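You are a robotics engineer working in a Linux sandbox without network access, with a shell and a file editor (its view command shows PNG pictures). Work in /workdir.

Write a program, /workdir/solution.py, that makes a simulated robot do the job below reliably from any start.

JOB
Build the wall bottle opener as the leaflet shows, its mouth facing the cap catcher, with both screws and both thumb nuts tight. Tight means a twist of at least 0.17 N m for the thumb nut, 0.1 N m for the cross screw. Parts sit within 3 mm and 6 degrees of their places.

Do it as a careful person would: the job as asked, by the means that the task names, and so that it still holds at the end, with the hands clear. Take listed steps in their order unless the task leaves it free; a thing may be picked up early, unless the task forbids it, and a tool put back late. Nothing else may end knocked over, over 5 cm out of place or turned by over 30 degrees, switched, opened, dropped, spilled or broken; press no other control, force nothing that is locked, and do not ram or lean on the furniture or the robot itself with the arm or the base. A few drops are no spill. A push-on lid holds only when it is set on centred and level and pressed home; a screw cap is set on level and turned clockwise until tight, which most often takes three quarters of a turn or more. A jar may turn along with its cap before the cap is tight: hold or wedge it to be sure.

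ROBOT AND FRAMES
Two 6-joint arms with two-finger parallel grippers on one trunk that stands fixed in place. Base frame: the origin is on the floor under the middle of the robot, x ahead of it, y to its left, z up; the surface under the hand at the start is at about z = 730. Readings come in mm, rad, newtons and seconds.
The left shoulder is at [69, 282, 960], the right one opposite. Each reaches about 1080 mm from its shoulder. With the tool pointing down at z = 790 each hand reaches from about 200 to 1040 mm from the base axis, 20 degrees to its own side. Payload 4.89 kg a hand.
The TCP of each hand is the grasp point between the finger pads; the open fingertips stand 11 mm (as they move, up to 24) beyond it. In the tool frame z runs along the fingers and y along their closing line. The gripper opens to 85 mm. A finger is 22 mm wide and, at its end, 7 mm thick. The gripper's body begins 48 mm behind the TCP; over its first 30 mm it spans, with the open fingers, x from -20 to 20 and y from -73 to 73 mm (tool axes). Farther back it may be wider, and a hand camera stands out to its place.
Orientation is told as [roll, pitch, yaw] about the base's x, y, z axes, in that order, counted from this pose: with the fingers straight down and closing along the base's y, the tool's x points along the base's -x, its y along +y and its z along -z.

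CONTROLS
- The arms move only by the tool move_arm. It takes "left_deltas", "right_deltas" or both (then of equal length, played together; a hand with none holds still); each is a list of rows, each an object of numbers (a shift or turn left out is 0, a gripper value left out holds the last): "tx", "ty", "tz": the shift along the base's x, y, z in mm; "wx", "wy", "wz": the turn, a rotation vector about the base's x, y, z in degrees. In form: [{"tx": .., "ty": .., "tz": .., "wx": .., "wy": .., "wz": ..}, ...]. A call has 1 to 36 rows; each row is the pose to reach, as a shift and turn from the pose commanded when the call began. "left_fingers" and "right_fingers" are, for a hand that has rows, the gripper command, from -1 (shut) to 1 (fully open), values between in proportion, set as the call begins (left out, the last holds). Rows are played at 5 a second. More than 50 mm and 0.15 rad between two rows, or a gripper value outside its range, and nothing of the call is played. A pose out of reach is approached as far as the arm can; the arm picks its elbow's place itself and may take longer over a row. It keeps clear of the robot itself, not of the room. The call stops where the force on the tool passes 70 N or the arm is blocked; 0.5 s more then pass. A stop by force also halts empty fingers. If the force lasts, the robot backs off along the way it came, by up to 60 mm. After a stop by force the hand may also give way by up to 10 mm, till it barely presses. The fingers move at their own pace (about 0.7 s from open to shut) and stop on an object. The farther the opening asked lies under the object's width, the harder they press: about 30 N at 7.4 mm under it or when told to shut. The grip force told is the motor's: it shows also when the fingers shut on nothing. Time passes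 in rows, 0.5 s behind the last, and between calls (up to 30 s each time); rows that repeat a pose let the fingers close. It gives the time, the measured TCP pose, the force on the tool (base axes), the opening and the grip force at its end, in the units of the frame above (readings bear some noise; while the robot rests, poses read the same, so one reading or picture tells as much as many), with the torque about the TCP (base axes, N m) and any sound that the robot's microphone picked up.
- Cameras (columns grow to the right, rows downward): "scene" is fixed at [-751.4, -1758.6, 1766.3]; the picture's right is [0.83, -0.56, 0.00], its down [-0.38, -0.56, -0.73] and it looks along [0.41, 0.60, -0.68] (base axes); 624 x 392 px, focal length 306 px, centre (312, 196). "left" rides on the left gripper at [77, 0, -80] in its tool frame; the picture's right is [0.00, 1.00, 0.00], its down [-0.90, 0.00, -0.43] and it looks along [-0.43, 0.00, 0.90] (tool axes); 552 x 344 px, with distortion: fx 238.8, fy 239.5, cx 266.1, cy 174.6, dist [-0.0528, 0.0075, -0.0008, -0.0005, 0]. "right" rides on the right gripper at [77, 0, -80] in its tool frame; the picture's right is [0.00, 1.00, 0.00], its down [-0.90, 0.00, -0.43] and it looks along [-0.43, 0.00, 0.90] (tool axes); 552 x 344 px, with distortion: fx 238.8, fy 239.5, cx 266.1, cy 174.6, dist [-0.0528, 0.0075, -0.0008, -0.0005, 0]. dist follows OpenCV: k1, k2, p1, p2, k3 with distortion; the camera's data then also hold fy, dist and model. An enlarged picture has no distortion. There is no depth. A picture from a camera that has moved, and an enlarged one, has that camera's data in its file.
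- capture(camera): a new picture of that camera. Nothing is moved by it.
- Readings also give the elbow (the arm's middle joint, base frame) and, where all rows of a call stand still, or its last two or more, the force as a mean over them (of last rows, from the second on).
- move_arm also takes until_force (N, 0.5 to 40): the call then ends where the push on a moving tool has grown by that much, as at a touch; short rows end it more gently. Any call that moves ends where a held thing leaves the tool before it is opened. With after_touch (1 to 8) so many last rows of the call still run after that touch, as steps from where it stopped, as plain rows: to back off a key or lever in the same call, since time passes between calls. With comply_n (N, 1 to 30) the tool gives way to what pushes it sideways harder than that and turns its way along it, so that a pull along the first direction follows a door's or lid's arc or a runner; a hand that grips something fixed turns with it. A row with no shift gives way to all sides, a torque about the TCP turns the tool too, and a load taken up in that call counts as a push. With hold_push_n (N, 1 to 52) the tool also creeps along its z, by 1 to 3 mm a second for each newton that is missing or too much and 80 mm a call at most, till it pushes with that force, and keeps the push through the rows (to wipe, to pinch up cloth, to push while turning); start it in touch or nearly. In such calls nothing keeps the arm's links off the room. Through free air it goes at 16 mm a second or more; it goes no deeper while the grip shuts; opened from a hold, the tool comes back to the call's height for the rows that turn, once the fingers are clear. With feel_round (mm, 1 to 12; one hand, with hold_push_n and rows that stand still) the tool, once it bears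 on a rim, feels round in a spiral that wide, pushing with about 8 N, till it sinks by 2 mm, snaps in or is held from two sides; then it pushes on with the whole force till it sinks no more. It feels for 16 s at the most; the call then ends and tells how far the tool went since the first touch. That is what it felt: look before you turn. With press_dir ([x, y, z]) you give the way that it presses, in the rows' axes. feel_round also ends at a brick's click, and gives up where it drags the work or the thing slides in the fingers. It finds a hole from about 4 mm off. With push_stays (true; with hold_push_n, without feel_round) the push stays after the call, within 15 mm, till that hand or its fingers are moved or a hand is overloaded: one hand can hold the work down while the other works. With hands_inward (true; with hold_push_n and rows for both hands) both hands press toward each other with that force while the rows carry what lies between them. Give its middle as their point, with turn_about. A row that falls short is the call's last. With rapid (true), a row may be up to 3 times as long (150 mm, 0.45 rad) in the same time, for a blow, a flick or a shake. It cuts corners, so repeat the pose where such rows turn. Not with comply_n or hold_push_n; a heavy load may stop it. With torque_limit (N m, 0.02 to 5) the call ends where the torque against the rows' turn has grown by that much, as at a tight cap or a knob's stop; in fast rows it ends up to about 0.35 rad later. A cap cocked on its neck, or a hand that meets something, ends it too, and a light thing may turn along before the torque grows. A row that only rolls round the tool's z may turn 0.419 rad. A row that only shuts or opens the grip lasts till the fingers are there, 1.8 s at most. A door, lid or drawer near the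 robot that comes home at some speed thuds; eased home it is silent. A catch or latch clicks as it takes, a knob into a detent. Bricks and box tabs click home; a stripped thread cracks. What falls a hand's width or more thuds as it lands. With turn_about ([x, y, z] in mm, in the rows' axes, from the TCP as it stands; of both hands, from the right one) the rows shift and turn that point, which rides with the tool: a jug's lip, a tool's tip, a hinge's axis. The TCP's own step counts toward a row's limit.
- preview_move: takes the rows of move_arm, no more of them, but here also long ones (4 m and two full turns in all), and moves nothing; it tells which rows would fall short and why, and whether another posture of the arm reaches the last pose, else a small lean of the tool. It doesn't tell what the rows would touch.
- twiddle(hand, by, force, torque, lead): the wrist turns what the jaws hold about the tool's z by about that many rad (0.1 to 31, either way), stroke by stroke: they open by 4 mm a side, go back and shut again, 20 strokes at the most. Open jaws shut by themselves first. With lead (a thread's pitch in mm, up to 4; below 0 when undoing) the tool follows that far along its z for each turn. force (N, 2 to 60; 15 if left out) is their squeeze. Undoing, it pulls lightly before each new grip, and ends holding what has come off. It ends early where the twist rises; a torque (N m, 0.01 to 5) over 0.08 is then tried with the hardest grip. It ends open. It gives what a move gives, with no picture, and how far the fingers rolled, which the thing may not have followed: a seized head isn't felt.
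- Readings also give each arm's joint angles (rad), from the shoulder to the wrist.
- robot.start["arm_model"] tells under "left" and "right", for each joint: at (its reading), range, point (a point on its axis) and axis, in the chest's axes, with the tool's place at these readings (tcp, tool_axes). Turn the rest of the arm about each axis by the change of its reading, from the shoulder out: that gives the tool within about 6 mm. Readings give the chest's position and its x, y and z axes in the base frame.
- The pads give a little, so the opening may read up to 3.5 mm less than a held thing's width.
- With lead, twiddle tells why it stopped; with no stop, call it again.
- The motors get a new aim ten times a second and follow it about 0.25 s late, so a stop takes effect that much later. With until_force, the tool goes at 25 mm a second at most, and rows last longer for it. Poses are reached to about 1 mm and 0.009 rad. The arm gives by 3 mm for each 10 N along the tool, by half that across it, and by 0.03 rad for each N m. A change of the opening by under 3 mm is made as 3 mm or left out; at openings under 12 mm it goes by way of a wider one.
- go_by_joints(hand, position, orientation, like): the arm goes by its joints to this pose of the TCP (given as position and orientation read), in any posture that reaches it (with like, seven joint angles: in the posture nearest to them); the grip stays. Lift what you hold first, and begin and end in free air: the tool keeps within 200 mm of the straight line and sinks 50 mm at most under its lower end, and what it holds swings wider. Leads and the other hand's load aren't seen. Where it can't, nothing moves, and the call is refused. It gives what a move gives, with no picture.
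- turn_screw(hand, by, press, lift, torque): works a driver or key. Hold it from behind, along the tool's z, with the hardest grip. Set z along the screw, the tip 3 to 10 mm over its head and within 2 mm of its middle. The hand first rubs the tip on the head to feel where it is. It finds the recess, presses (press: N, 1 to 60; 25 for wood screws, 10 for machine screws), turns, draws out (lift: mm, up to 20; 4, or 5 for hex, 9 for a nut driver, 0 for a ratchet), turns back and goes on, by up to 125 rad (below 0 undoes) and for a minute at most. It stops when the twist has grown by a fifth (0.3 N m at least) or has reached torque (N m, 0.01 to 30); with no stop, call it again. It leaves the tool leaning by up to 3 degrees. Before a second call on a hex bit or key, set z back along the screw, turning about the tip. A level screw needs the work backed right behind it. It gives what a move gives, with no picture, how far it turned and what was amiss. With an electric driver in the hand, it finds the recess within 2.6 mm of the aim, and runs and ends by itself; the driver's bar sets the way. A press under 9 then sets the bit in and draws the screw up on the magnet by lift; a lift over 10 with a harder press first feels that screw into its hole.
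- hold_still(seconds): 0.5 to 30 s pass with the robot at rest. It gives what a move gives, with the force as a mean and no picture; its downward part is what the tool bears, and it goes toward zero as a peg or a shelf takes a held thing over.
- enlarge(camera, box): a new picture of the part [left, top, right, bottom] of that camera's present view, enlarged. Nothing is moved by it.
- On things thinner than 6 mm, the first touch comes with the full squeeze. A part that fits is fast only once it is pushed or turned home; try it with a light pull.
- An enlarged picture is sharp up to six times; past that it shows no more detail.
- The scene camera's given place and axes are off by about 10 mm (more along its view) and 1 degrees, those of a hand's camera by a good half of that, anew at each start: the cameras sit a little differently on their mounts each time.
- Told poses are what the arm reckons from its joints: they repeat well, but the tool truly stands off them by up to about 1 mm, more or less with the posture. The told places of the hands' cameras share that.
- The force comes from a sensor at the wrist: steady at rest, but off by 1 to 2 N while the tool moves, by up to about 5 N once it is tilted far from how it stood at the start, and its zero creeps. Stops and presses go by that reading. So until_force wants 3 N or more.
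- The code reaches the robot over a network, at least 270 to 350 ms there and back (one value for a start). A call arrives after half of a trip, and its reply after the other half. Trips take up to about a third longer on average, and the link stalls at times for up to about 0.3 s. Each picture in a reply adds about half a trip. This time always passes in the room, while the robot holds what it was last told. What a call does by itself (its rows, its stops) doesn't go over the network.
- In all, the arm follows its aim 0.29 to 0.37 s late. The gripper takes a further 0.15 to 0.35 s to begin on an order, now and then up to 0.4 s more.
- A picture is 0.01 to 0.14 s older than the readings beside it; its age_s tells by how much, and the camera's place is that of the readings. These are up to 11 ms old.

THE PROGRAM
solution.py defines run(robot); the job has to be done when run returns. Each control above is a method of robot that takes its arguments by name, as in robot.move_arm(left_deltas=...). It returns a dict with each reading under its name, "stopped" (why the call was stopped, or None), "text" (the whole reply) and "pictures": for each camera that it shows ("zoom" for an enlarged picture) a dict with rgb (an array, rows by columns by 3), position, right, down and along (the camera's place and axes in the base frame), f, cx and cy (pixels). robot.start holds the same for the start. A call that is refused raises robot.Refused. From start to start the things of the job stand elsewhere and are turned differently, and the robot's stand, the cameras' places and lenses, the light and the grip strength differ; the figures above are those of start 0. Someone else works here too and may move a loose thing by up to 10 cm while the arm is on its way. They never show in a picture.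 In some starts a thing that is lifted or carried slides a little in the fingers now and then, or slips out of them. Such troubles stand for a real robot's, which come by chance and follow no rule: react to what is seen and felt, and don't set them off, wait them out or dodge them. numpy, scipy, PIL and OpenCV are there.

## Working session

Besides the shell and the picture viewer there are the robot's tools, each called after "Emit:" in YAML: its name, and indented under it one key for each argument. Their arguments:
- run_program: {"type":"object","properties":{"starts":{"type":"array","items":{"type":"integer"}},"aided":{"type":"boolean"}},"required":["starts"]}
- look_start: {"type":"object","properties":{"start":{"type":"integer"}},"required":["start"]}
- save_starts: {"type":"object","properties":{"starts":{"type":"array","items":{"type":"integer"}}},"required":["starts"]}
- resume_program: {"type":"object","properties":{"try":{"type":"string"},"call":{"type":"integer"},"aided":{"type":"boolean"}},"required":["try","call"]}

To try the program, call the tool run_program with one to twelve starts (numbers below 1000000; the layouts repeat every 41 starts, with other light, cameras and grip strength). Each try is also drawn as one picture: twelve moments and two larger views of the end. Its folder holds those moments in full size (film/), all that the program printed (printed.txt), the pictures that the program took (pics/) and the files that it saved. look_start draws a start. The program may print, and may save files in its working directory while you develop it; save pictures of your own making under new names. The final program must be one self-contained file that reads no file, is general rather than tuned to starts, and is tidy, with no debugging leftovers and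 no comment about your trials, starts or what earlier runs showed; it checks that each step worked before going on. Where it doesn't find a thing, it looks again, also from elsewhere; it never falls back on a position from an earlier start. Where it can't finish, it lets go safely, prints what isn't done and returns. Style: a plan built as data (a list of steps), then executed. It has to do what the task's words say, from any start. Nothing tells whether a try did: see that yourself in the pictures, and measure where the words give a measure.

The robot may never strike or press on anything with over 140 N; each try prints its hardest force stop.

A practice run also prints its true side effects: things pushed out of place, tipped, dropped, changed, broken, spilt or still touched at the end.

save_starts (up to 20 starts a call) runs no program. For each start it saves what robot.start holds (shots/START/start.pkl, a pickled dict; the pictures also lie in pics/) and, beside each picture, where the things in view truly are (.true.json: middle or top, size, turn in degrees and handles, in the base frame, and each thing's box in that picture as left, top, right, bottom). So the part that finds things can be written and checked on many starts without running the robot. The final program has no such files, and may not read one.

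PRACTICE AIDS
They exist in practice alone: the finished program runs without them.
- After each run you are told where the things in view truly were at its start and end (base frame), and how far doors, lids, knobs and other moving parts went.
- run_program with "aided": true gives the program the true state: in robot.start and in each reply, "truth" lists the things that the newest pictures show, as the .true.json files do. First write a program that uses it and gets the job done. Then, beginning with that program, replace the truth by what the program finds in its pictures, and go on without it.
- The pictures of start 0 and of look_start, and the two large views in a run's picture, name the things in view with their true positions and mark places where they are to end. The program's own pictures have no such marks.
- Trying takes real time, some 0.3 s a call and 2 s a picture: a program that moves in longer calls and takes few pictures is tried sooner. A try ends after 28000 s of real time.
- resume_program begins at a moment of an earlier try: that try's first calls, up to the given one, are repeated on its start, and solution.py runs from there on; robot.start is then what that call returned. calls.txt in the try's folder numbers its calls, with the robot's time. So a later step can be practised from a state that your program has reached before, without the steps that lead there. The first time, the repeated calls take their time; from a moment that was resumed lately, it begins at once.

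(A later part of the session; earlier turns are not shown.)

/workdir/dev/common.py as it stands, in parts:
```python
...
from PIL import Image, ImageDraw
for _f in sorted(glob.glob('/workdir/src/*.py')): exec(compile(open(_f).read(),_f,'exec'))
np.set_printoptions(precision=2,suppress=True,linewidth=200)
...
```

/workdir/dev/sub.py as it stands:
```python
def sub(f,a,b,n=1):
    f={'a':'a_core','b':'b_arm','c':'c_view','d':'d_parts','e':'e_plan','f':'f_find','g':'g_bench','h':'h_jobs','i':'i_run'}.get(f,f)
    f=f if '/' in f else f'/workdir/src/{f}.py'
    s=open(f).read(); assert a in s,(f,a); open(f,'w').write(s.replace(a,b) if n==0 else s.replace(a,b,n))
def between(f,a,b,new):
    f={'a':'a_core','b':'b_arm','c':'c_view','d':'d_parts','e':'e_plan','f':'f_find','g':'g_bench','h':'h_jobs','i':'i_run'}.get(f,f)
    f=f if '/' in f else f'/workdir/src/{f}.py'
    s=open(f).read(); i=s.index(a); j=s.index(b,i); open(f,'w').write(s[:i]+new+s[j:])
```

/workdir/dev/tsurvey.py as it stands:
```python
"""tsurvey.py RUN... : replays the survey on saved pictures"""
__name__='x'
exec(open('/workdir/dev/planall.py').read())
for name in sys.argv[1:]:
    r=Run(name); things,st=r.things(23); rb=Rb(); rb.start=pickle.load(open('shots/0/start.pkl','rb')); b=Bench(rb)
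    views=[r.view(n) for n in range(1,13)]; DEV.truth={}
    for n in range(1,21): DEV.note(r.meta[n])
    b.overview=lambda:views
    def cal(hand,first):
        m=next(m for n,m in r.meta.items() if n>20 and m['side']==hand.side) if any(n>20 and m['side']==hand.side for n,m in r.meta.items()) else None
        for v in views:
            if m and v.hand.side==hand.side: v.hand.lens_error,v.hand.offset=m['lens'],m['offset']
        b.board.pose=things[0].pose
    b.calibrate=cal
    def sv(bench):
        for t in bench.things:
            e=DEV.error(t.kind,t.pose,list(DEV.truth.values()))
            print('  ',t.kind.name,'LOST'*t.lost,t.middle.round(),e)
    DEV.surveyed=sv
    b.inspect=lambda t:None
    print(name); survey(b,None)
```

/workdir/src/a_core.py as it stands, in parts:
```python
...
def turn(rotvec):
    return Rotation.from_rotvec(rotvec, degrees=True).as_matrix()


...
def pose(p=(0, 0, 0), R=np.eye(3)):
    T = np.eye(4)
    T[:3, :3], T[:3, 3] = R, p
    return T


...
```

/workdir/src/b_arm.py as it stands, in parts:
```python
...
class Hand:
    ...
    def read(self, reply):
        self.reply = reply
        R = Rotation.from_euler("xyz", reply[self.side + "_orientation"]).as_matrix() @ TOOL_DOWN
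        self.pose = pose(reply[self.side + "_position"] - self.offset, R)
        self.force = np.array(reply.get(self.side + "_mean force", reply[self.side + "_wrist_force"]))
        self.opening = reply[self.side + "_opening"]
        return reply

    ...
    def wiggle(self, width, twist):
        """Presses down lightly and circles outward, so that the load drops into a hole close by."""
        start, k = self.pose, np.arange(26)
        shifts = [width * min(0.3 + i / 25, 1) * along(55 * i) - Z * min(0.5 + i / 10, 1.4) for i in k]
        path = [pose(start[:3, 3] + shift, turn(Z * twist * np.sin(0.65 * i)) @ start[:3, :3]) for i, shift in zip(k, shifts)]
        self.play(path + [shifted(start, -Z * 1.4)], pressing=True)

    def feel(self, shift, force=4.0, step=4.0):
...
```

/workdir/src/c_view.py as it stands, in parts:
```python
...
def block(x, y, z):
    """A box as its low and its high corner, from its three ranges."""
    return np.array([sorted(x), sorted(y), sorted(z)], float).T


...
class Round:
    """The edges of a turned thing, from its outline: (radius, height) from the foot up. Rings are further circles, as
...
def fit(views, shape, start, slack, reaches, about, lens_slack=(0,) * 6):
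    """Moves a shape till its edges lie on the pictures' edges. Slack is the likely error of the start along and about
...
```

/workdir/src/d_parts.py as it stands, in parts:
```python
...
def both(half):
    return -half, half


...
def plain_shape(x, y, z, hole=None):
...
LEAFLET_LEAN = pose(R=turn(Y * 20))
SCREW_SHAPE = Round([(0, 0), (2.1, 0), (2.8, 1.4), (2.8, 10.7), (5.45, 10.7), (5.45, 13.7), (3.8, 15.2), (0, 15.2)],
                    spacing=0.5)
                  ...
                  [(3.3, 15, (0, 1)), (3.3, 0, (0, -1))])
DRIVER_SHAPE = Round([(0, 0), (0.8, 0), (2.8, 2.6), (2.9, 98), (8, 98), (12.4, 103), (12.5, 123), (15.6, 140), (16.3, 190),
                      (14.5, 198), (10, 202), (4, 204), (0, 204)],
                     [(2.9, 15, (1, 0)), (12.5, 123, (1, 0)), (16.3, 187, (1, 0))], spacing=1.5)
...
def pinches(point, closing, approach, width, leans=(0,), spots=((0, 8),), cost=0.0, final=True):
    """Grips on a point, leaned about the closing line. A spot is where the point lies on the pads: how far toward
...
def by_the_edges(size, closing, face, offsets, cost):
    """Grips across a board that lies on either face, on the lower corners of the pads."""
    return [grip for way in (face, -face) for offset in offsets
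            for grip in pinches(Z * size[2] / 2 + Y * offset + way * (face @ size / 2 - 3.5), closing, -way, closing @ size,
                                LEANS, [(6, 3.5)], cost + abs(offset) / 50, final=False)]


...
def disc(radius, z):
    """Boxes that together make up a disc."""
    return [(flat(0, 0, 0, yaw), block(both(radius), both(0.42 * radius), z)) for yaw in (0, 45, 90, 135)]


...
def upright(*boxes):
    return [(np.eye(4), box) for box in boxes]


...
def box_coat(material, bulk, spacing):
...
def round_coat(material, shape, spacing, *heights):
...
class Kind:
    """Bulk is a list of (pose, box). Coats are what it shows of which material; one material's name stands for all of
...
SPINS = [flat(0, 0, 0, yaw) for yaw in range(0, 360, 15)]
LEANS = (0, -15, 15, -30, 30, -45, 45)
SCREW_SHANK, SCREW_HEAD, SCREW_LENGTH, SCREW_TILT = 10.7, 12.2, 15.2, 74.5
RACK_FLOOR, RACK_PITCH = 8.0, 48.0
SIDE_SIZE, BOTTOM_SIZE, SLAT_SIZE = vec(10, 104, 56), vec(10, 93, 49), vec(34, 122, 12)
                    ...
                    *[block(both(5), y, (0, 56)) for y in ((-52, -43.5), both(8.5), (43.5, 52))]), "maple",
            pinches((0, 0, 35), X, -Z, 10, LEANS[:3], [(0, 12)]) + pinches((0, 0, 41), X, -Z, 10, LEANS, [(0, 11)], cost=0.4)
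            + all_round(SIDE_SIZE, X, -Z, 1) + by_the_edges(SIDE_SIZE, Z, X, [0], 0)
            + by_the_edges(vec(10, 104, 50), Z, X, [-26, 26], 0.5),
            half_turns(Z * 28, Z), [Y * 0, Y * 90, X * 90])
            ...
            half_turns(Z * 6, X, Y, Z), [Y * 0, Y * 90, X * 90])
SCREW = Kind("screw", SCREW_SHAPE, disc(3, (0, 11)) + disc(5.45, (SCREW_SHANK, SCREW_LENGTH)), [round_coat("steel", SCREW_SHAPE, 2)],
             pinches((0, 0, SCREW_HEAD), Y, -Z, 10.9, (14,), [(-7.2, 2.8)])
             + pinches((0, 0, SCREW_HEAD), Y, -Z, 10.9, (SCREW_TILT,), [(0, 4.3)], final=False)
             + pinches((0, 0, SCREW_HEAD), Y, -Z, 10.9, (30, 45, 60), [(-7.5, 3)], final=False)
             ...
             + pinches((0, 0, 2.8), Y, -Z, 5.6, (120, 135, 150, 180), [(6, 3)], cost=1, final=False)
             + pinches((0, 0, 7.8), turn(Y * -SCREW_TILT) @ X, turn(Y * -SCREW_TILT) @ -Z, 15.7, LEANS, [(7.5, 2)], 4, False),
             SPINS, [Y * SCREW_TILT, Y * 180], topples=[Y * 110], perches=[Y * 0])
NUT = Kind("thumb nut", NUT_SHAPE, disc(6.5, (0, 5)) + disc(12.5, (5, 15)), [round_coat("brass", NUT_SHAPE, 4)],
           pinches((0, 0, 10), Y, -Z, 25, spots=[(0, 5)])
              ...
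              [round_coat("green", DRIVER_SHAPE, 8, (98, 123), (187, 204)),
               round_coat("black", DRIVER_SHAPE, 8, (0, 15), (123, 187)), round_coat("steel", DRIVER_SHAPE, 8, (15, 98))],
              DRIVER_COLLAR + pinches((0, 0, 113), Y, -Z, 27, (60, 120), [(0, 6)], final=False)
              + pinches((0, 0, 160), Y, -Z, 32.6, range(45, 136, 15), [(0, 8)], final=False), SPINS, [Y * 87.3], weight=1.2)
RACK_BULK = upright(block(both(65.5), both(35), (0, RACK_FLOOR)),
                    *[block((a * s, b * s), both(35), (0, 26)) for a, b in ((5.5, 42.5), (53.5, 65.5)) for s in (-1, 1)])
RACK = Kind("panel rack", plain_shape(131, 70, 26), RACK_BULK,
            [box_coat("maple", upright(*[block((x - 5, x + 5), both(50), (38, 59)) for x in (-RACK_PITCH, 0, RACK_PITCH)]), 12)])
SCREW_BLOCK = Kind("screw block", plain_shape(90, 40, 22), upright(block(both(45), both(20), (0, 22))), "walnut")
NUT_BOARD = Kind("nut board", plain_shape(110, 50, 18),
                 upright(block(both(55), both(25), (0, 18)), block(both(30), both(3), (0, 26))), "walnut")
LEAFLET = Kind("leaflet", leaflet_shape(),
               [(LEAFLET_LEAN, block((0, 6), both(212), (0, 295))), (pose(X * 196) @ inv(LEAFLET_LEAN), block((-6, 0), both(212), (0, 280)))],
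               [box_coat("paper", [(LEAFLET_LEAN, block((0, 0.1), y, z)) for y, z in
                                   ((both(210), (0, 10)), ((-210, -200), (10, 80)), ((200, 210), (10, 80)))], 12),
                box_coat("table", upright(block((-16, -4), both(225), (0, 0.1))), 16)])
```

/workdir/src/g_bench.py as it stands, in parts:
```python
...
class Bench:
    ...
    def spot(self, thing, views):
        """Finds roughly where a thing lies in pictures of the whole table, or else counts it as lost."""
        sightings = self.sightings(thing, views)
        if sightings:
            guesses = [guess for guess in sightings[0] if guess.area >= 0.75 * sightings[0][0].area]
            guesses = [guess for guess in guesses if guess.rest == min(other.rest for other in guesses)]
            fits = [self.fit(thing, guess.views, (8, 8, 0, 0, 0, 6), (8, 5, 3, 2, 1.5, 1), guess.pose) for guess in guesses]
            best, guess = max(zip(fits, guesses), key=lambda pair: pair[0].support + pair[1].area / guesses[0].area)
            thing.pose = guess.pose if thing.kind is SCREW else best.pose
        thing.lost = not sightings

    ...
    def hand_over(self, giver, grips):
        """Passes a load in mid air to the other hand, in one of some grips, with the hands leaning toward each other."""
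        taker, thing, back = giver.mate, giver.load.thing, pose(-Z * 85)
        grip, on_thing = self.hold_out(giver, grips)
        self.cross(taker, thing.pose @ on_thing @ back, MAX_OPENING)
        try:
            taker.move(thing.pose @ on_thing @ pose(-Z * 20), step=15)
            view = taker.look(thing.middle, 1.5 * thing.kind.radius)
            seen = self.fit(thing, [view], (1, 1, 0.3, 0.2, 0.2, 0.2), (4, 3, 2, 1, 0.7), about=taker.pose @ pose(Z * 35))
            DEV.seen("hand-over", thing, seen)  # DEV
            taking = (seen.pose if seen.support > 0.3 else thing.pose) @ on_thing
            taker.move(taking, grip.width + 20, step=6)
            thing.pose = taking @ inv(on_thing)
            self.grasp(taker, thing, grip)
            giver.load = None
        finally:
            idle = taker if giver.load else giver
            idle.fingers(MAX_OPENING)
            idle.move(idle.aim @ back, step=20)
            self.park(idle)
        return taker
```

```bash
cd /workdir; cat src/h_jobs.py src/i_run.py; cat dev/build.sh dev/sub.py
```

```text
# ---------------------------------------------------------------------------------------------------------------------
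# The jobs
# ---------------------------------------------------------------------------------------------------------------------

KEEP_OUT = vec(900, 490)
SCREW_TORQUE, NUT_TORQUE = 0.18, 0.25
SCREW_TRAVEL, NUT_TRAVEL = 6.2, STUD_TOP - SLAT_TOP


@dataclass
class Recess:
    """An opening that a part's foot has to enter: the height of its rim over the part's place, the foot's half sizes, the
    tilts that put one corner ahead along x and y, the height at which the part counts as in, and the corners that may lead."""
    rim: float
    half: tuple
    tilts: tuple
    inside: float = 0.0
    corners: tuple = ((1, 1), (1, -1), (-1, 1), (-1, -1))


@dataclass(eq=False)
class Step:
    """What to do and how to tell that it is done. For a part: its place in the board's frame, the recesses that it
    enters, and how far above its place it may stand till it is screwed down. The work can go on without a step that is
    not vital."""
    text: str
    do: object
    done: object
    kind: Kind = None
    place: np.ndarray = None
    recesses: tuple = ()
    travel: float = 0.0
    vital: bool = True

    def goals(self, bench):
        heights = np.linspace(self.travel, 0, 4 if self.travel else 1)
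        return [shifted(bench.board.pose @ self.place, Z * height) for height in heights]


def survey(bench, _):
    """Finds the board, sets both cameras right by it, and then finds everything else. The leaflet of the next workplace
    stands in line with this one, and the hands keep out of all the room that it may take."""
    def add(kind, needed=True):
        thing = Thing(kind, pose(MEETING), lost=True)
        bench.spot(thing, views)
        if needed or not thing.lost:
            bench.things.append(thing)
        return thing

    bench.things = []
    views = bench.overview()
    if add(BOARD).lost:
        raise Setback("the backboard is not to be seen")
    add(LEAFLET, needed=False)
    for hand in bench.hands[::-1]:
        bench.calibrate(hand, first=hand is bench.hands[-1])
    for view in views:
        view.mount()
    bench.things = [bench.board]
    leaflet = add(LEAFLET, needed=False)
    front = KEEP_OUT[0] if leaflet.lost else leaflet.pose[0, 3] - 15
    bench.things.append(Thing(LEAFLET, flat(front, KEEP_OUT[1] + 210, TABLE)))
    rack = add(RACK, needed=False)
    for kind in (SIDE, SIDE, BOTTOM) if rack.lost else ():
        add(kind)
    if not rack.lost:
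        bench.things += panels_in(bench, rack, views)
    for kind in (NUT_BOARD, SCREW_BLOCK):
        add(kind, needed=False)
    for kind in (OPENER, SLAT, SLAT, NUT, NUT):
        add(kind)
    bench.inspect(add(DRIVER))
    for kind in (SCREW, SCREW):
        add(kind)
    bench.surveyed = True
    DEV.surveyed(bench)  # DEV


def panels_in(bench, rack, views):
    """The three panels in their rack; the bottom is the one that best fits the smaller outline."""
    slots = [rack.pose @ pose((x, 0, RACK_FLOOR)) for x in (-RACK_PITCH, 0, RACK_PITCH)]
    fits = [[bench.fit(Thing(kind, T), views, (2, 2, 0, 0, 0, 2)) for kind in (SIDE, BOTTOM)] for T in slots]
    odd = np.argmax([bottom.support - side.support for side, bottom in fits])
    return [Thing(BOTTOM, bottom.pose) if i == odd else Thing(SIDE, side.pose) for i, (side, bottom) in enumerate(fits)]


def driving_pose(hand, tip):
    """The tool's pose with the driver upright and its tip at a point."""
    return pose(tip + Z * DRIVER_BUTT[0].tool[2, 3], tool_axes(hand.heading(tip)))


def driving_spare(bench, hand):
    """How much reach a hand has to spare with the driver over the screws."""
    poses = np.array([driving_pose(hand, apply(bench.board.pose, (POCKET_X, y, 50))) for y in both(SCREW_Y)])
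    return next((spare for spare in range(40, -100, -2) if hand.reaches(poses, spare).all()), -100)


def draw_board_near(bench, point, distance):
    """Draws a point of the board toward the hand that is nearer to it."""
    bench.inspect(bench.board)
    hand = min(bench.hands, key=lambda hand: np.linalg.norm(apply(bench.board.pose, point) - hand.base))
    bench.shove(bench.board, apply(bench.board.pose, [point + X * x for x in (0, -25, 25, -50, 50)]), distance, [hand])
    bench.inspect(bench.board)


def see_board(bench, views):
    start = shifted(bench.board.pose, Z * (TABLE - bench.board.pose[2, 3]))
    seen = bench.fit(bench.board, views, (5, 5, 0.3, 0, 0, 3), start=start, about=start, enough=0.72,
                     sweeps=[slips(1, 3, 6, 12), slips(0, 3, 6, 12, 18, 24), slips(5, 2, 4) + slips(1, 3)])
    DEV.seen("board", bench.board, seen)  # DEV
    if seen.support > 0.45:
        bench.board.pose = seen.pose
    return seen.support > 0.45


def sight(bench, hand, place, T):
    """Brings the load to a pose over its place, till the board and the load are both seen there as expected."""
    for _ in range(6):
        held = hand.load.held
        tool = bench.board.pose @ place @ T @ inv(held)
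        distance, angle = gap(tool, hand.aim)
        there = distance < 75 and angle < 40
        if there:
            hand.approach(tool, step=6)
        else:
            bench.travel(hand, shifted(tool, Z * np.clip(STUD_TOP + 12 - (place @ T)[2, 3], 15, 62)))
        if not see_board(bench, [hand.look(apply(bench.board.pose, place[:3, 3]), 200)]):
            bench.inspect(bench.board)
            continue
        bench.check_load(hand)
        if max(gap(held, hand.load.held)) > 5 and bench.face(hand, [bench.board.pose @ place], hardness=2) is None:
            raise Setback(f"the {hand.load.thing.kind.name} sits badly in the fingers")
        distance, angle = gap(bench.board.pose @ place @ T @ inv(hand.load.held), hand.aim)
        if there and distance < 8 and angle < 6:
            return
    raise Setback("the board or the load keeps moving")


def aim_at(bench, hand, place, rim):
    sight(bench, hand, place, pose(Z * (rim + 10)))
    hand.settle(bench.board.pose @ place @ pose(Z * (rim + 4)) @ inv(hand.load.held))


def over(bench, hand, place):
    """The load's pose, counted from its place."""
    return inv(bench.board.pose @ place) @ hand.pose @ hand.load.held


def highest(bench, hand, place, height=0.0):
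    """How far the load's highest corner is above a height over its place. Close to that the load is looked at, for it may
    have tilted in the fingers."""
    if over(bench, hand, place)[2, 3] < height + 3:
        bench.check_load(hand)
    corners = hand.load.thing.kind.corners
    return (apply(over(bench, hand, place), corners) - corners)[:, 2].max() - height


def back_off(bench, hand, place, height):
    hand.move(shifted(hand.pose, Z * max(height - over(bench, hand, place)[2, 3], 3)), step=6)


def corner_first(bench, hand, place, recess, choice):
    """Lowers one corner of the load into a recess, pushes it sideways into the recess's corner and levels the load.
    Tells whether the hand had the room and the reach for that."""
    margin, dipped = 1.8, recess.rim - 1.8

    def tilted(signs, share, outward, height):
        corner = vec(*(signs * recess.half), 0)
        R = turn(share * vec(-signs[1] * recess.tilts[1], signs[0] * recess.tilts[0], 0))
        return pose(corner + vec(*(outward * signs * np.sign(recess.tilts)), height), R) @ pose(-corner)

    def tools(*poses):
        return np.array([bench.board.pose @ place @ T @ inv(hand.load.held) for T in poses])

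    def ease_of(signs):
        ends = tools(tilted(signs, 1, 0, recess.rim + 75), tilted(signs, 1, 0, dipped))
        room = bench.relief().room(hand, ends, hand.opening, hand.opening).min()
        possible = hand.reaches(ends).all() and room > 1
        return 100 * possible + 10 * hand.reaches(ends, 20).all() - ends[0, 2, 2] + min(room, 10) / 10

    corners = [signs for signs in sorted(vec(*recess.corners), key=ease_of, reverse=True) if ease_of(signs) > 100]
    if not corners:
        return False
    signs = corners[choice % len(corners)]
    sight(bench, hand, place, tilted(signs, 1, -margin, recess.rim + 9))
    path = [tilted(signs, 1, -margin, dipped + h) for h in (7, 4, 2, 0.5, 0, 0)]
    path += [tilted(signs, 1, margin * s, dipped) for s in (-0.5, 0, 0.5, 1, 1)]
    path += [tilted(signs, 1 - s, margin, dipped - s * min(recess.rim / 3, 3)) for s in np.linspace(0.125, 1, 8)]
    path += [tilted(signs, 0, margin * s, recess.inside + h) for s, h in ((0.8, 0), (0.4, -1.5), (0, -1.5), (0, -1.5))]
    path = list(tools(*path))
    hand.play(hand.between(hand.aim, path[0], 6, 4) + path[1:], pressing=True, until_force=25)
    return True


def press_in(bench, hand, place, recess):
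    """Gets the load into a close recess, by turns corner first and straight down, till it is seen to be in all round."""
    def is_in():
        top = highest(bench, hand, place, recess.inside)
        DEV.log("press_in", hand.load.thing.kind.name, recess.rim, attempt, "highest", top, "at", over(bench, hand, place)[:3, 3], "force", hand.force)  # DEV
        return top < max(2.0, (recess.rim - recess.inside) / 2)

    for attempt in range(10):
        if attempt % 2 or not corner_first(bench, hand, place, recess, attempt // 2):
            aim_at(bench, hand, place, recess.rim)
            hand.feel(-Z * (recess.rim - recess.inside + 6.5), 4, step=1.5)
        if is_in():
            return
        hand.wiggle(1.5 + 0.5 * (attempt // 2 % 3), 0.8)
        hand.feel(-Z * (over(bench, hand, place)[2, 3] - recess.inside + 2.5), 4, step=1.5)
        if is_in():
            return
        back_off(bench, hand, place, recess.rim + 9)
    raise Setback(f"the {hand.load.thing.kind.name} would not go in")


def lower(bench, hand, place, rim, twist=0.0):
    """Lowers the load from over the rim of a hole or the top of a stud, and wiggles it till it is down."""
    for _ in range(3):
        aim_at(bench, hand, place, rim)
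        for width in (1.2, 1.8, 2.4, None):
            hand.feel(-Z * (over(bench, hand, place)[2, 3] + 3.5), 4, step=2.5)
            DEV.log("lower", hand.load.thing.kind.name, "at", over(bench, hand, place)[:3, 3], "force", hand.force)  # DEV
            down = over(bench, hand, place)[2, 3] < 1.8
            if down and (hand.load.thing.kind.turned or highest(bench, hand, place) < 3.2):
                return
            if width:
                hand.wiggle(width, twist)
        back_off(bench, hand, place, rim + 10)
    raise Setback(f"the {hand.load.thing.kind.name} would not go in")


def pick(bench, step):
    """Takes up a part for a step and tells with which hand; None if the part is found to be in its place."""
    put_driver_down(bench)
    kind = step.kind
    loose = [thing for thing in bench.all(kind) if thing.place is None]
    thing = min(loose, key=lambda thing: (not thing.lost, thing.home is None, thing.middle[0]))

    def finish(relief, spare=5):
        return hold_costs(relief, bench.hands, step.goals(bench)[0], kind, hardness=2, spare=spare)[0] + kind.unfit

    for spare in (20 if bench.stuck else 5, 5, 5):
        if np.isinf(finish(bench.relief(thing), spare)).all():
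            draw_board_near(bench, step.place[:3, 3], 18)
    goals = step.goals(bench)
    hand = bench.fetch(thing, finish, goals)
    if hand is None:
        thing.place = shifted(step.place, Z * step.travel)
    elif bench.face(hand, goals[:1], hardness=2) is None:
        raise Setback(f"the {kind.name} sits badly in the fingers")
    return hand


def confirm(bench, step, thing):
    """Looks whether a part is in its place, and tells how far above it; if it is not, the part counts as loose again."""
    bench.update()
    place, thing.place = thing.place, None
    views = bench.look_at(thing.middle, 2 * thing.kind.radius + 70)
    if not views:
        raise Setback(f"no hand can look at the {thing.kind.name}")
    if see_board(bench, views):
        bench.align(views)
    goals, reaches = step.goals(bench), (2, 1.5, 1, 0.6) if thing.kind.turned else (4, 3, 2, 1, 0.7)
    fits = [bench.fit(thing, views, (2, 2, 2, 4, 4, 4), reaches, goal) for goal in goals]
    seen = max(fits, key=lambda seen: seen.support * seen.count)
    DEV.confirmed(bench, thing, seen, goals)  # DEV
    thing.pose = seen.pose
    shows = seen.support >= (0.3 if thing.kind.turned else 0.5)
    if not (shows and any(sits_at(thing.kind, seen.pose, goal) for goal in goals)):
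        raise Setback(f"the {thing.kind.name} is not in its place")
    thing.place = place
    return (apply(seen.pose, thing.kind.middle) - apply(goals[-1], thing.kind.middle))[2]


def leave(bench, step, hand):
    thing = hand.load.thing
    bench.let_go(hand, 7)
    thing.place = shifted(step.place, Z * step.travel)
    confirm(bench, step, thing)


def is_fitted(bench, step):
    return bench.fitted(step.kind, step.place) is not None


def is_tight(bench, step):
    return is_fitted(bench, step) and bench.fitted(step.kind, step.place).tight


def seat_part(bench, step):
    hand = pick(bench, step)
    if hand:
        for recess in step.recesses:
            press_in(bench, hand, step.place, recess)
        leave(bench, step, hand)


def lay_slat(bench, step):
    hand = pick(bench, step)
    if hand:
        lower(bench, hand, step.place, STUD_TOP - NOTCH_FLOOR, twist=1.0)
        leave(bench, step, hand)


def set_screw(bench, step):
    hand = pick(bench, step)
    if hand:
        lower(bench, hand, shifted(step.place, Z * step.travel), FLANGE + 0.5)
        leave(bench, step, hand)


def take_driver(bench):
    """Gets the driver into the fingers, from behind, of a hand that reaches the screws. The other hand gives it that way,
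    holding it by its collar."""
    if not bench.holder(DRIVER):
        for least in (8, 2, 2, None):
            spares = np.array([[driving_spare(bench, hand.mate)] for hand in bench.hands])
            if least and spares.max() < least:
                draw_board_near(bench, X * POCKET_X, min(18 - spares.max(), 35))
        costs = np.where(spares >= 0, np.maximum(24 - spares, 0) / 4, np.inf) + DRIVER.unfit
        bench.hand_over(bench.fetch(bench.all(DRIVER)[0], lambda _: costs), DRIVER_BUTT)
    return bench.holder(DRIVER)


def put_driver_down(bench):
    hand = bench.holder(DRIVER)
    if hand:
        home = hand.load.thing.home
        costs, _ = holds(bench.relief(), hand.mate, home, DRIVER, DRIVER_COLLAR)
        grips = [grip for grip, cost in zip(DRIVER_COLLAR, costs) if cost <= costs.min() + 0.3]
        bench.lay(bench.hand_over(hand, grips), home)
        bench.inspect(bench.all(DRIVER)[0])


def driver_is_back(bench, _):
    return not bench.holder(DRIVER) and all(
        driver.home is None or not driver.lost and angle_between(driver.pose[:3, 2], driver.home[:3, 2]) < 20
        and np.linalg.norm(driver.middle - apply(driver.home, DRIVER.middle)) < 25 for driver in bench.all(DRIVER))


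def return_driver(bench, step):
    driver = bench.all(DRIVER)[0]
    put_driver_down(bench)
    if not driver_is_back(bench, step):
        home = driver.home
        hand = bench.fetch(driver, lambda relief: hold_costs(relief, bench.hands, home, DRIVER)[0], [home])
        if hand:
            bench.lay(hand, home)
            bench.inspect(driver)


def find_tip(bench, hand, point):
    """Finds how the driver sits in the hand that has it over the board: by that hand's camera, which cannot tell how it
    leans toward itself, and by the other hand's camera from the side."""
    watcher, driver = hand.mate, hand.load.thing
    bench.watch(hand, point + Z * 70)
    wide, side = watcher.look(bench.board.middle - Z * 20, 260), watcher.look(apply(driver.pose, Z * 60), 140)
    bench.align([wide])
    side.frame = wide.frame
    views = [hand.look(apply(driver.pose, Z * 20), 70), side]
    rough = bench.fit(driver, views, (1.5, 0.7, 2, 1, 1.5, 0), (3, 2, 1.5, 1, 0.7), about=hand.pads,
                      sweeps=[slips(3, 1.5, 3, 4.5), slips(4, 1.5, 3, 4.5, 6), slips(2, 4, 8, 12)], enough=0.75)
    seen = bench.fit(driver, views, (0.5, 0.3, 0.5, 0.5, 0.5, 0), (2, 1.5, 1, 0.6), rough.pose, hand.pads,
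                     shape=SHAFT_SHAPE, sweeps=[slips(3, 0.8), slips(4, 0.8)], enough=0.75)
    DEV.tip(hand, rough, seen)  # DEV
    if max(rough.support, seen.support) < 0.35:
        raise Setback("the screwdriver's tip is not to be seen")
    hand.load.held = inv(hand.pose) @ seen.pose


def poise(bench, hand, point):
    """Brings the driver's tip to a point in the board's frame, with the tool upright."""
    def tool(lift):
        tip = apply(bench.board.pose, point + Z * lift)
        R = tool_axes(hand.heading(tip))
        return pose(tip - R @ hand.load.held[:3, 3], R)

    for _ in range(3):
        if gap(tool(24), hand.aim)[0] > 30:
            bench.travel(hand, tool(24))
        else:
            hand.move(tool(24))
        if see_board(bench, [hand.look(apply(bench.board.pose, point), 200)]):
            find_tip(bench, hand, apply(bench.board.pose, point))
            hand.move(tool(24))
            hand.move(tool(5), step=8)
            return hand.settle(tool(0))
        bench.inspect(bench.board)
    raise Setback("the board is not where it was seen")


def drive_screw(bench, step):
    """Turns a screw till it twists back and the driver's tip is as low as the head of a screw that is home."""
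    screw, hand, idle = bench.fitted(SCREW, step.place), take_driver(bench), 0
    for _ in range(10):
        to_go = screw.place[2, 3] - step.place[2, 3]
        poise(bench, hand, apply(step.place, Z * (SCREW_LENGTH + 7 + to_go * 0.8)))
        x, y, crept = hand.load.held[:3, 3] - Z * DRIVER_BUTT[0].tool[2, 3]
        if np.hypot(x, y) > (6 if idle else 11) or not -15 < crept < 6:
            bench.hand_over(bench.hand_over(hand, DRIVER_COLLAR[:2]), DRIVER_BUTT)
            continue
        reply = hand.use("turn_screw", by=80, press=10, lift=4, torque=SCREW_TORQUE)
        DEV.log("turn_screw", "tip", over(bench, hand, step.place)[:3, 3], "held", hand.load.held[:3, 3], DEV.said(reply))  # DEV
        above_head = over(bench, hand, step.place)[2, 3] - SCREW_LENGTH
        screw.tight = "twist" in (reply["stopped"] or "") and -2.5 < above_head < 7.3
        screw.place = shifted(step.place, Z * (0 if screw.tight else max(to_go - reply["turned"] / (2 * np.pi), 0)))
        hand.move(shifted(hand.aim, Z * 24), step=8)
        if screw.tight:
            return
        idle = idle + 1 if reply["turned"] < 2 else 0
        if idle == 3:
            break
    put_driver_down(bench)
    confirm(bench, step, screw)
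    raise Setback("the screw would not go tight")


def offer_nut(bench, hand, step):
    """Sets the nut that is held on the top of its stud."""
    aim_at(bench, hand, step.place, step.travel)
    held = hand.load.held
    if np.hypot(*apply(held, NUT.middle)[:2]) > 2 or angle_between(held[:3, 2], -Z) > 5:
        raise Setback("the thumb nut sits badly in the fingers")
    hand.feel(-Z * 9, 3.5, step=2)
    DEV.log("nut at", over(bench, hand, step.place)[:3, 3], "held", held[:3, 3], angle_between(held[:3, 2], -Z))  # DEV
    hand.load.thing.place, hand.load = shifted(step.place, Z * step.travel), None


def reach_for_nut(bench, step):
    """Brings a hand's open fingers round a nut that is on its stud."""
    nut = bench.fitted(NUT, step.place)
    place = shifted(step.place, Z * max(confirm(bench, step, nut), 0))
    costs, tools = hold_costs(bench.relief(nut), bench.hands, bench.board.pose @ place, NUT)
    h, g = np.unravel_index((costs + NUT.unfit).argmin(), costs.shape)
    hand, on_board = bench.hands[h], inv(bench.board.pose) @ tools[h, g]
    bench.travel(hand, shifted(tools[h, g], Z * 35), 40)
    see_board(bench, [hand.look(nut.middle, 200)])
    hand.settle(shifted(bench.board.pose @ on_board, Z * 16))
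    hand.feel(-Z * 16)
    return hand


def fit_nut(bench, step):
    hand = None if is_fitted(bench, step) else pick(bench, step)
    if hand:
        offer_nut(bench, hand, step)
    else:
        hand = reach_for_nut(bench, step)
    for _ in range(5):
        reply = hand.use("twiddle", by=25, lead=1.0, torque=NUT_TORQUE)
        DEV.log("twiddle", hand.opening, DEV.said(reply))  # DEV
        if reply["stopped"] or hand.opening < 25:
            break
    hand.fingers(40)
    hand.move(shifted(hand.aim, Z * 35), step=12)
    nut = bench.fitted(NUT, step.place)
    height = confirm(bench, step, nut)
    if height > 3.2 or "torque" not in (reply["stopped"] or ""):
        raise Setback("the thumb nut is not tight")
    nut.place, nut.tight = step.place, True


# ---------------------------------------------------------------------------------------------------------------------
# The plan
# ---------------------------------------------------------------------------------------------------------------------

TRIES = 12
SCREW_PLACES = [flat(POCKET_X, y, POCKET_FLOOR + FLANGE - SCREW_SHANK) for y in both(SCREW_Y)]
POCKET = Recess(BOARD_TOP - POCKET_FLOOR, (26, 40), (3, 2.5))
SIDE_GROOVE = Recess(BOARD_TOP - GROOVE_FLOOR, (5, 52), (13, 2.5))
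BETWEEN_SIDES = Recess(NOTCH_FLOOR - GROOVE_FLOOR, (5, 46.5), (0, 3), inside=40)
BOTTOM_GROOVE = Recess(BOARD_TOP - GROOVE_FLOOR, (5, 46.5), (13, 0), corners=((1, 1), (1, -1)))


def pair(text, do, done, kind, places, *more, **named):
    return [Step(text.format(which), do, done, kind, place, *more, **named)
            for which, place in zip(("first", "second"), places)]


PLAN = [
    Step("look over the table", survey, lambda bench, _: bench.surveyed),
    Step("seat the opener in its pocket", seat_part, is_fitted, OPENER, flat(POCKET_X, 0, POCKET_FLOOR), (POCKET,)),
    *pair("set the {} screw in its hole", set_screw, is_fitted, SCREW, SCREW_PLACES, travel=SCREW_TRAVEL),
    *pair("drive the {} screw tight", drive_screw, is_tight, SCREW, SCREW_PLACES, travel=SCREW_TRAVEL),
    Step("put the screwdriver back", return_driver, driver_is_back, vital=False),
    *pair("stand the {} side panel in its groove", seat_part, is_fitted, SIDE,
          [flat(SIDE_X, y, GROOVE_FLOOR, 90) for y in both(SIDE_Y)], (SIDE_GROOVE,)),
    Step("stand the bottom panel in its groove", seat_part, is_fitted, BOTTOM, flat(BOTTOM_X, 0, GROOVE_FLOOR),
         (BETWEEN_SIDES, BOTTOM_GROOVE)),
    *pair("lay the {} slat over its stud", lay_slat, is_fitted, SLAT, [flat(x, 0, NOTCH_FLOOR) for x in STUDS_X]),
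    *pair("run the {} thumb nut tight", fit_nut, is_tight, NUT, [flat(x, 0, SLAT_TOP) for x in STUDS_X],
          travel=NUT_TRAVEL, vital=False),
]


def free_hands(bench, keep_driver):
    """Lays aside what a setback has left in the hands. A driver that is ready for work may be kept."""
    if not keep_driver:
        with suppress(Setback):
            put_driver_down(bench)
    for hand in bench.hands:
        if hand.load and not (keep_driver and hand.load.grip in DRIVER_BUTT):
            bench.lay(hand)


def stand_clear(bench):
    """Empties the hands and moves them out of the way."""
    for _ in range(4):
        with suppress(Setback, bench.robot.Refused):
            free_hands(bench, keep_driver=False)
            for hand in bench.hands:
                bench.park(hand)
            return


def run(robot):
    """Always takes the first step that is not done, so that what has come undone is done again. Every fourth try at a
    step begins further back: the driver is taken anew, and the board is brought well within reach."""
    bench, tries = Bench(robot), Counter()
    while True:
        step = next((step for step in PLAN if (step.vital or tries[step] < TRIES) and not step.done(bench, step)), None)
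        if step is None or tries[step] == TRIES:
            break
        tries[step] += 1
        bench.stuck = tries[step] % 4 == 0
        DEV.step(bench, step)  # DEV
        try:
            free_hands(bench, keep_driver=not bench.stuck)
            step.do(bench, step)
        except (Setback, robot.Refused) as trouble:
            print(f"Could not {step.text}: {trouble}.")
            DEV.trouble(trouble)  # DEV
        except Exception as trouble:  # DEV
            DEV.trouble(trouble, True)  # DEV
    stand_clear(bench)
    undone = [step.text for step in PLAN if not step.done(bench, step)]
    print("Not done: " + "; ".join(undone) + "." if undone else "The bottle opener is built.")
    DEV.end(bench)  # DEV
#!/bin/bash
cd /workdir; cat src/*.py dev/devtools.py "$@" > solution.py; python3 -m py_compile solution.py
def sub(f,a,b,n=1):
    f={'a':'a_core','b':'b_arm','c':'c_view','d':'d_parts','e':'e_plan','f':'f_find','g':'g_bench','h':'h_jobs','i':'i_run'}.get(f,f)
    f=f if '/' in f else f'/workdir/src/{f}.py'
    s=open(f).read(); assert a in s,(f,a); open(f,'w').write(s.replace(a,b) if n==0 else s.replace(a,b,n))
def between(f,a,b,new):
    f={'a':'a_core','b':'b_arm','c':'c_view','d':'d_parts','e':'e_plan','f':'f_find','g':'g_bench','h':'h_jobs','i':'i_run'}.get(f,f)
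    f=f if '/' in f else f'/workdir/src/{f}.py'
    s=open(f).read(); i=s.index(a); j=s.index(b,i); open(f,'w').write(s[:i]+new+s[j:])
```

```bash
cd /workdir; cat > /tmp/wrap.py <<'EOF'
import re,textwrap,glob
exec(open('/workdir/dev/sub.py').read())
sub('b','''        path = [pose(start[:3, 3] + shift, turn(Z * twist * np.sin(0.65 * i)) @ start[:3, :3]) for i, shift in zip(k, shifts)]
''','''        path = [pose(start[:3, 3] + shift, turn(Z * twist * np.sin(0.65 * i)) @ start[:3, :3])
                for i, shift in zip(k, shifts)]
''')
sub('d','''DRIVER_SHAPE = Round([(0, 0), (0.8, 0), (2.8, 2.6), (2.9, 98), (8, 98), (12.4, 103), (12.5, 123), (15.6, 140), (16.3, 190),
                      (14.5, 198), (10, 202), (4, 204), (0, 204)],''','''DRIVER_SHAPE = Round([(0, 0), (0.8, 0), (2.8, 2.6), (2.9, 98), (8, 98), (12.4, 103), (12.5, 123), (15.6, 140),
                      (16.3, 190), (14.5, 198), (10, 202), (4, 204), (0, 204)],''')
sub('d','''            for grip in pinches(Z * size[2] / 2 + Y * offset + way * (face @ size / 2 - 3.5), closing, -way, closing @ size,
                                LEANS, [(6, 3.5)], cost + abs(offset) / 50, final=False)]''','''            for grip in pinches(Z * size[2] / 2 + Y * offset + way * (face @ size / 2 - 3.5), closing, -way,
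                                closing @ size, LEANS, [(6, 3.5)], cost + abs(offset) / 50, final=False)]''')
sub('d','''            pinches((0, 0, 35), X, -Z, 10, LEANS[:3], [(0, 12)]) + pinches((0, 0, 41), X, -Z, 10, LEANS, [(0, 11)], cost=0.4)
''','''            pinches((0, 0, 35), X, -Z, 10, LEANS[:3], [(0, 12)])
            + pinches((0, 0, 41), X, -Z, 10, LEANS, [(0, 11)], cost=0.4)
''')
sub('d','''SCREW = Kind("screw", SCREW_SHAPE, disc(3, (0, 11)) + disc(5.45, (SCREW_SHANK, SCREW_LENGTH)), [round_coat("steel", SCREW_SHAPE, 2)],
''','''SCREW = Kind("screw", SCREW_SHAPE, disc(3, (0, 11)) + disc(5.45, (SCREW_SHANK, SCREW_LENGTH)),
             [round_coat("steel", SCREW_SHAPE, 2)],
''')
sub('d','''             + pinches((0, 0, 7.8), turn(Y * -SCREW_TILT) @ X, turn(Y * -SCREW_TILT) @ -Z, 15.7, LEANS, [(7.5, 2)], 4, False),
''','''             + pinches((0, 0, 7.8), turn(Y * -SCREW_TILT) @ X, turn(Y * -SCREW_TILT) @ -Z, 15.7, LEANS, [(7.5, 2)],
                       cost=4, final=False),
''')
sub('d','''               round_coat("black", DRIVER_SHAPE, 8, (0, 15), (123, 187)), round_coat("steel", DRIVER_SHAPE, 8, (15, 98))],
''','''               round_coat("black", DRIVER_SHAPE, 8, (0, 15), (123, 187)),
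               round_coat("steel", DRIVER_SHAPE, 8, (15, 98))],
''')
sub('d','''[(0, 8)], final=False), SPINS, [Y * 87.3], weight=1.2)
''','''[(0, 8)], final=False),
              SPINS, [Y * 87.3], weight=1.2)
''')
between('d','RACK_BULK = ','SCREW_BLOCK = ','''RACK = Kind("panel rack", plain_shape(131, 70, 26),
            upright(block(both(65.5), both(35), (0, RACK_FLOOR)),
                    *[block((a * s, b * s), both(35), (0, 26)) for a, b in ((5.5, 42.5), (53.5, 65.5)) for s in (-1, 1)]),
            [box_coat("maple", upright(*[block((x - 5, x + 5), both(50), (38, 59)) for x in RACK_SLOTS]), 12)])
''')
sub('d','''                    *[block((a * s, b * s), both(35), (0, 26)) for a, b in ((5.5, 42.5), (53.5, 65.5)) for s in (-1, 1)]),
''','''                    *[block(x, both(35), (0, 26)) for x in ((-65.5, -53.5), (-42.5, -5.5), (5.5, 42.5), (53.5, 65.5))]),
''')
sub('d','RACK_FLOOR, RACK_PITCH = 8.0, 48.0','RACK_FLOOR, RACK_SLOTS = 8.0, (-48.0, 0.0, 48.0)')
sub('h','for x in (-RACK_PITCH, 0, RACK_PITCH)]','for x in RACK_SLOTS]')
sub('d','''               [(LEAFLET_LEAN, block((0, 6), both(212), (0, 295))), (pose(X * 196) @ inv(LEAFLET_LEAN), block((-6, 0), both(212), (0, 280)))],
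''','''               [(LEAFLET_LEAN, block((0, 6), both(212), (0, 295))),
                (pose(X * 196) @ inv(LEAFLET_LEAN), block((-6, 0), both(212), (0, 280)))],
''')
sub('g','''            fits = [self.fit(thing, guess.views, (8, 8, 0, 0, 0, 6), (8, 5, 3, 2, 1.5, 1), guess.pose) for guess in guesses]
''','''            fits = [self.fit(thing, guess.views, (8, 8, 0, 0, 0, 6), (8, 5, 3, 2, 1.5, 1), guess.pose)
                    for guess in guesses]
''')
sub('g','''            seen = self.fit(thing, [view], (1, 1, 0.3, 0.2, 0.2, 0.2), (4, 3, 2, 1, 0.7), about=taker.pose @ pose(Z * 35))
''','''            seen = self.fit(thing, [view], (1, 1, 0.3, 0.2, 0.2, 0.2), (4, 3, 2, 1, 0.7),
                            about=taker.pose @ pose(Z * 35))
''')
for f in sorted(glob.glob('/workdir/src/*.py')):
    s=open(f).read()
    def fill(m):
        ind,body=m.group(1),m.group(0)
        if max(map(len,body.split('\n')))<=120: return body
        return textwrap.fill(' '.join(body.split()),120,initial_indent=ind,subsequent_indent=ind,break_on_hyphens=False)
    s=re.sub(r'^( +)""".*?"""$',fill,s,flags=re.S|re.M)
    open(f,'w').write(s)
EOF
python3 /tmp/wrap.py; for f in src/*.py; do awk 'length>120 && !/# DEV$/ {print FILENAME":"NR": "$0}' $f; done; grep -n "RACK_BULK\|RACK_PITCH" -r src dev/*.py | head
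```

```text
(no output)
```

```bash
cd /workdir; dev/build.sh; python3 dev/names.py | grep -v "unused local"; time python3 dev/tsurvey.py 026_start88 | tail -30; time python3 dev/planall.py 0 17 | tail -40
```

```text
unused globals ['SIDE_X', 'run']
unused methods []
unread attrs ['calls']
unknown attrs ['NAMES']
long lines 21
026_start88
   backboard  [ 771. -100.  771.] err [-0.8  0.1  0. ] yaw -0 tilt 0/0
   leaflet  [1074. -112.  870.] err [2.4 2.  6.6] yaw 89 tilt 0/0
   leaflet  [1059.  700.  868.] err [-12.6 814.    4.6] yaw 88 tilt 0/0
   panel rack  [ 746. -375.  743.] err [-0.9  1.1  0. ] yaw -1 tilt 0/0
   side panel  [ 726. -332.  766.] err [0.5 0.9 0. ] yaw -1 tilt 0/0
   side panel  [ 747. -375.  766.] err [0.2 1.3 0. ] yaw -0 tilt 0/0
   bottom panel  [ 768. -418.  762.] err [0.2 1.3 0.5] yaw -1 tilt 0/0
   nut board  [ 912. -129.  743.] err [-1.4  1.1  0. ] yaw -1 tilt 0/0
   screw block  [913.  31. 741.] err [0.1 1.  0. ] yaw 1 tilt 0/0
   opener  [597.  -4. 746.] err [-1.5  0.1  0. ] yaw -0 tilt 0/0
   slat  [ 957. -403.  736.] err [-0.4  0.9  0. ] yaw 0 tilt 0/0
   slat  [ 886. -307.  736.] err [-1.6  0.6  0. ] yaw 0 tilt 0/0
   thumb nut  [ 610. -206.  738.] err [-1.4  0.7  0.5] yaw 2 tilt 0/0
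   thumb nut  [ 896. -269.  738.] err [-1.   1.5  0.5] yaw 5 tilt 0/0
   screwdriver  [676. 205. 744.] err [-1.1  1.2 -1.2] yaw -0 tilt 87/0
   screw  [662. -88. 734.] err [-1.1  1.6  0.4] yaw 53 tilt 74/74
   screw  [865.  83. 734.] err [-0.6  0.5  0.4] yaw 13 tilt 74/74
17 scr:(board0.2)(board0.0)r0*l60
real	0m16.057s
user	0m15.695s
sys	0m0.698s

real	0m34.257s
user	0m33.689s
sys	0m0.660s
```

```bash
cd /workdir; cat dev/devtools.py; cat dev/brief.sh
```

```text
class Dev:
    """Development only."""
    NAMES = {'oak backboard': BOARD, 'cast opener': OPENER, 'notched catcher side': SIDE, 'catcher bottom': BOTTOM, 'front slat': SLAT, 'cross screw': SCREW,
             'thumb nut': NUT, 'cross screwdriver': DRIVER, 'panel rack': RACK, 'screw block': SCREW_BLOCK, 'nut board': NUT_BOARD, 'wall opener leaflet': LEAFLET}

    def __init__(self):
        import time
        np.set_printoptions(precision=2, suppress=True, linewidth=250)
        self.truth, self.latest, self.n, self.t, self.calls, self.lines = {}, [], 0, 0, 0, open('log.txt', 'w')
        self.data, self.clock = open('data.pkl', 'wb'), time.process_time

    def dump(self, **k):
        import pickle
        pickle.dump(k, self.data); self.data.flush()

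    def log(self, *a):
        print(f'[{self.t:.0f}s v{self.n}]', *[round(float(v), 2) if isinstance(v, (float, np.floating)) else v for v in a], file=self.lines, flush=True)

    def call(self, hand, options, reply):
        self.t = reply['time']
        sound = [l for l in reply['text'].split('\n') if 'sound' in l or 'heard' in l or 'microphone' in l]
        if reply['stopped'] and ('until_force' not in options or 'left the tool' in reply['stopped']) or sound:
            self.log('CALL', hand.side, {k: v for k, v in options.items() if 'deltas' not in k}, reply['stopped'], sound, 'at', hand.pose[:3, 3])

    def short(self, hand, path):
        T = path[-1]
        middle, ahead, link = hand.wrist(T)
        rows = [dict(zip(("tx", "ty", "tz", "wx", "wy", "wz"), map(float, np.r_[T[:3, 3] - hand.aim[:3, 3], rotvec_of(T[:3, :3] @ hand.aim[:3, :3].T)])))]
        self.log('SHORT', hand.side, 'goal', T[:3, 3], T[:3, 2], 'at', hand.pose[:3, 3], 'force', hand.force, 'wrist', middle, 'joints', np.array(hand.reply.get(hand.side + '_joint angles', [])),
                 hand.robot.preview_move(**{hand.side + '_deltas': rows})['text'][:200])

    def picture(self, hand, reply):
        self.note(reply)
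        self.n += 1
        self.dump(what='view', n=self.n, pic={k: v for k, v in reply['pictures']['zoom'].items() if k != 'rgb'}, lens=hand.lens_error, opening=hand.opening,
                  side=hand.side, pose=hand.pose, offset=hand.offset, colour=hand.table_colour, truth=reply.get('truth'))

    def note(self, reply):
        self.latest = reply.get('truth') or []
        for t in self.latest:
            for k in [k for k in self.truth if k[0] == t['name'] and np.linalg.norm(np.subtract(k[1], t['centre'])) < 8]:
                del self.truth[k]
            self.truth[t['name'], tuple(t['centre'])] = t

    def error(self, kind, T, pool=None):
        ts = [t for t in (self.latest if pool is None else pool) if self.NAMES.get(t['name']) is kind]
        if not ts:
            return ''
        m = apply(T, kind.middle)
        t = min(ts, key=lambda t: np.linalg.norm(m - t['centre']))
        yaw = heading_of(T[:3, 2]) + 180 if kind in (SCREW, DRIVER) else yaw_of(T)
        return f"err {np.round(m - t['centre'], 1)} yaw {wrap(yaw - t['yaw'], 360 if kind in (BOARD, OPENER, SCREW, DRIVER) else 180):.0f} tilt {angle_between(T[:3, 2], Z):.0f}/{t['tilt']}"

    def fit(self, thing, views, start, result):
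        self.dump(what='fit', n=self.n, kind=thing.kind.name, pose=result.pose, start=start, support=result.support, count=result.count, views=len(views))

    def loaded(self, hand, seen, before):
        k = hand.load.thing.kind
        self.log('  load', k.name, 'support', seen.support, seen.count, 'slid', apply(hand.load.held, k.middle) - apply(before, k.middle),
                 rotvec_of(hand.load.held[:3, :3] @ before[:3, :3].T), self.error(k, seen.pose))
        self.dump(what='best', n=self.n, kind=k.name, pose=seen.pose)

    def tip(self, hand, rough, seen):
        held = inv(hand.pose) @ seen.pose
        self.log('  tip support', rough.support, seen.support, 'held', held[:3, 3], 'rough', (inv(hand.pose) @ rough.pose)[:3, 3], 'was', hand.load.held[:3, 3])
        self.dump(what='best', n=self.n, kind=DRIVER.name, pose=seen.pose, was=hand.pose @ hand.load.held, pads=hand.pads)

    def seen(self, tag, thing, seen):
        self.log('  ' + tag, thing.kind.name, 'support', seen.support, seen.count, 'moved', apply(seen.pose, thing.kind.middle) - thing.middle, self.error(thing.kind, seen.pose))
        self.dump(what='best', n=self.n, kind=thing.kind.name, pose=seen.pose)

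    def recognised(self, bench, thing, views, found, starts):
        best = max(found, key=lambda e: e[0])
        self.log('recognised', thing.kind.name, views[0].hand.side, 'support', best[1], 'fill', best[2], 'at', apply(best[3], thing.kind.middle).round(), self.error(thing.kind, best[3]),
                 'scores', np.array([f[0] for f in found]))
        self.dump(what='best', n=self.n, kind=thing.kind.name, pose=best[3])
        self.dump(what='state', n=self.n, index=bench.things.index(thing), rough=starts[0][0], things=[(t.kind.name, t.pose, t.place, t.lost) for t in bench.things])

    def surveyed(self, bench):
        for t in bench.things:
            self.log('  survey', t.kind.name, 'LOST' * t.lost, t.middle.round(), self.error(t.kind, t.pose, list(self.truth.values())))
        self.dump(what='state', n=self.n, things=[(t.kind.name, t.pose, t.place, t.lost) for t in bench.things])

    def confirmed(self, bench, thing, seen, goals):
        k = thing.kind
        T = nearest_twin(k, seen.pose, goals[-1])
        self.log('confirm', k.name, 'support', seen.support, seen.count, 'off', apply(seen.pose, k.middle) - apply(T, k.middle), rotvec_of(seen.pose[:3, :3] @ T[:3, :3].T), self.error(k, seen.pose))
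        self.dump(what='best', n=self.n, kind=k.name, pose=seen.pose)

    def said(self, reply):
        self.t = reply['time']
        skip = ('time', 'left_', 'right_', 'chest', 'truth', 'left joints', 'right joints', '- ', 'stopped')
        return repr(reply['stopped']) + ' | ' + ' '.join(l for l in reply['text'].split('\n') if not l.startswith(skip))[:300]

    def leg(self, thing, leg, blocker):
        if blocker:
            return self.log('leg', thing.kind.name, 'BLOCKED by', blocker.kind.name)
        if leg is None:
            return self.log('leg', thing.kind.name, 'NONE')
        self.log('leg', thing.kind.name, leg.hand.side, 'grip', thing.kind.grips.index(leg.grip), 'last' if leg.stop is None else 'stop at %s' % leg.stop[:3, 3].round(),
                 'lean', round(angle_between(leg.tool[:3, 2], -Z)))

    def step(self, bench, step):
        self.log('STEP', step.text, 'cpu', round(self.clock()))

    def trouble(self, trouble, bug=False):
        import traceback
        where = ' < '.join(f'{f.name}:{f.lineno}' for f in traceback.extract_tb(trouble.__traceback__)[:0:-1])
        self.log('BUG' if bug else 'SETBACK', repr(trouble)[:300], where)
        if bug:
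            print('BUG', repr(trouble)[:200], where)

    def end(self, bench):
        self.log('END', 'cpu', round(self.clock()))

    def things(self):
        out = []
        for t in self.truth.values():
            c, k = vec(*t['centre']), self.NAMES.get(t['name'])
            if k is LEAFLET:
                out.append(Thing(LEAFLET, flat(c[0] - 96.5, c[1], TABLE)))
            elif k:
                tilt = Y * t['tilt'] if k is NUT else k.rests[0]
                R = turn(Z * (t['yaw'] + 180 * (k in (SCREW, DRIVER)))) @ turn(tilt)
                T = k.lying(R, c[0], c[1], 738 if k in (SIDE, BOTTOM) else TABLE)
                lift = c[2] - apply(T, k.middle)[2]
                out.append(Thing(k, shifted(T, Z * lift * (k in (NUT, SCREW) and lift > 4))))
        return out


DEV = Dev()
#!/bin/bash
# one line a run: attempts per part
for r in /workdir/runs/$1; do echo "${r##*start}:" $(sed -E 's/\[ +/[/g; s/ +/ /g' $r/log.txt | awk '
/STEP/{printf "|%s ", substr($4,1,2) substr($6,1,1)}
/ leg /{printf ($0~/stop at/)?"L":($0~/NONE/)?"?":($0~/BLOCKED/)?"B":""}
/ shove /{printf "S"}
/press_in/{printf "p"} / lower /{printf "w"} /turn_screw/{printf ($0~/turned: [01]\./)?"0":"t"} /twiddle/{printf "n"} /hand-over/{printf "h"}
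/SETBACK/{printf ($0~/slipped/)?"(slip)":"(X)"} /SHORT/{printf "(short)"} /BUG/{printf "(BUG)"}' | sed -E 's/\|([a-z]+) /|\1:/g'); done
```

```bash
cd /workdir; grep -l BUG runs/02*/log.txt | head; cp -r src old/src_ctx10a
```

```text
(no output)
```

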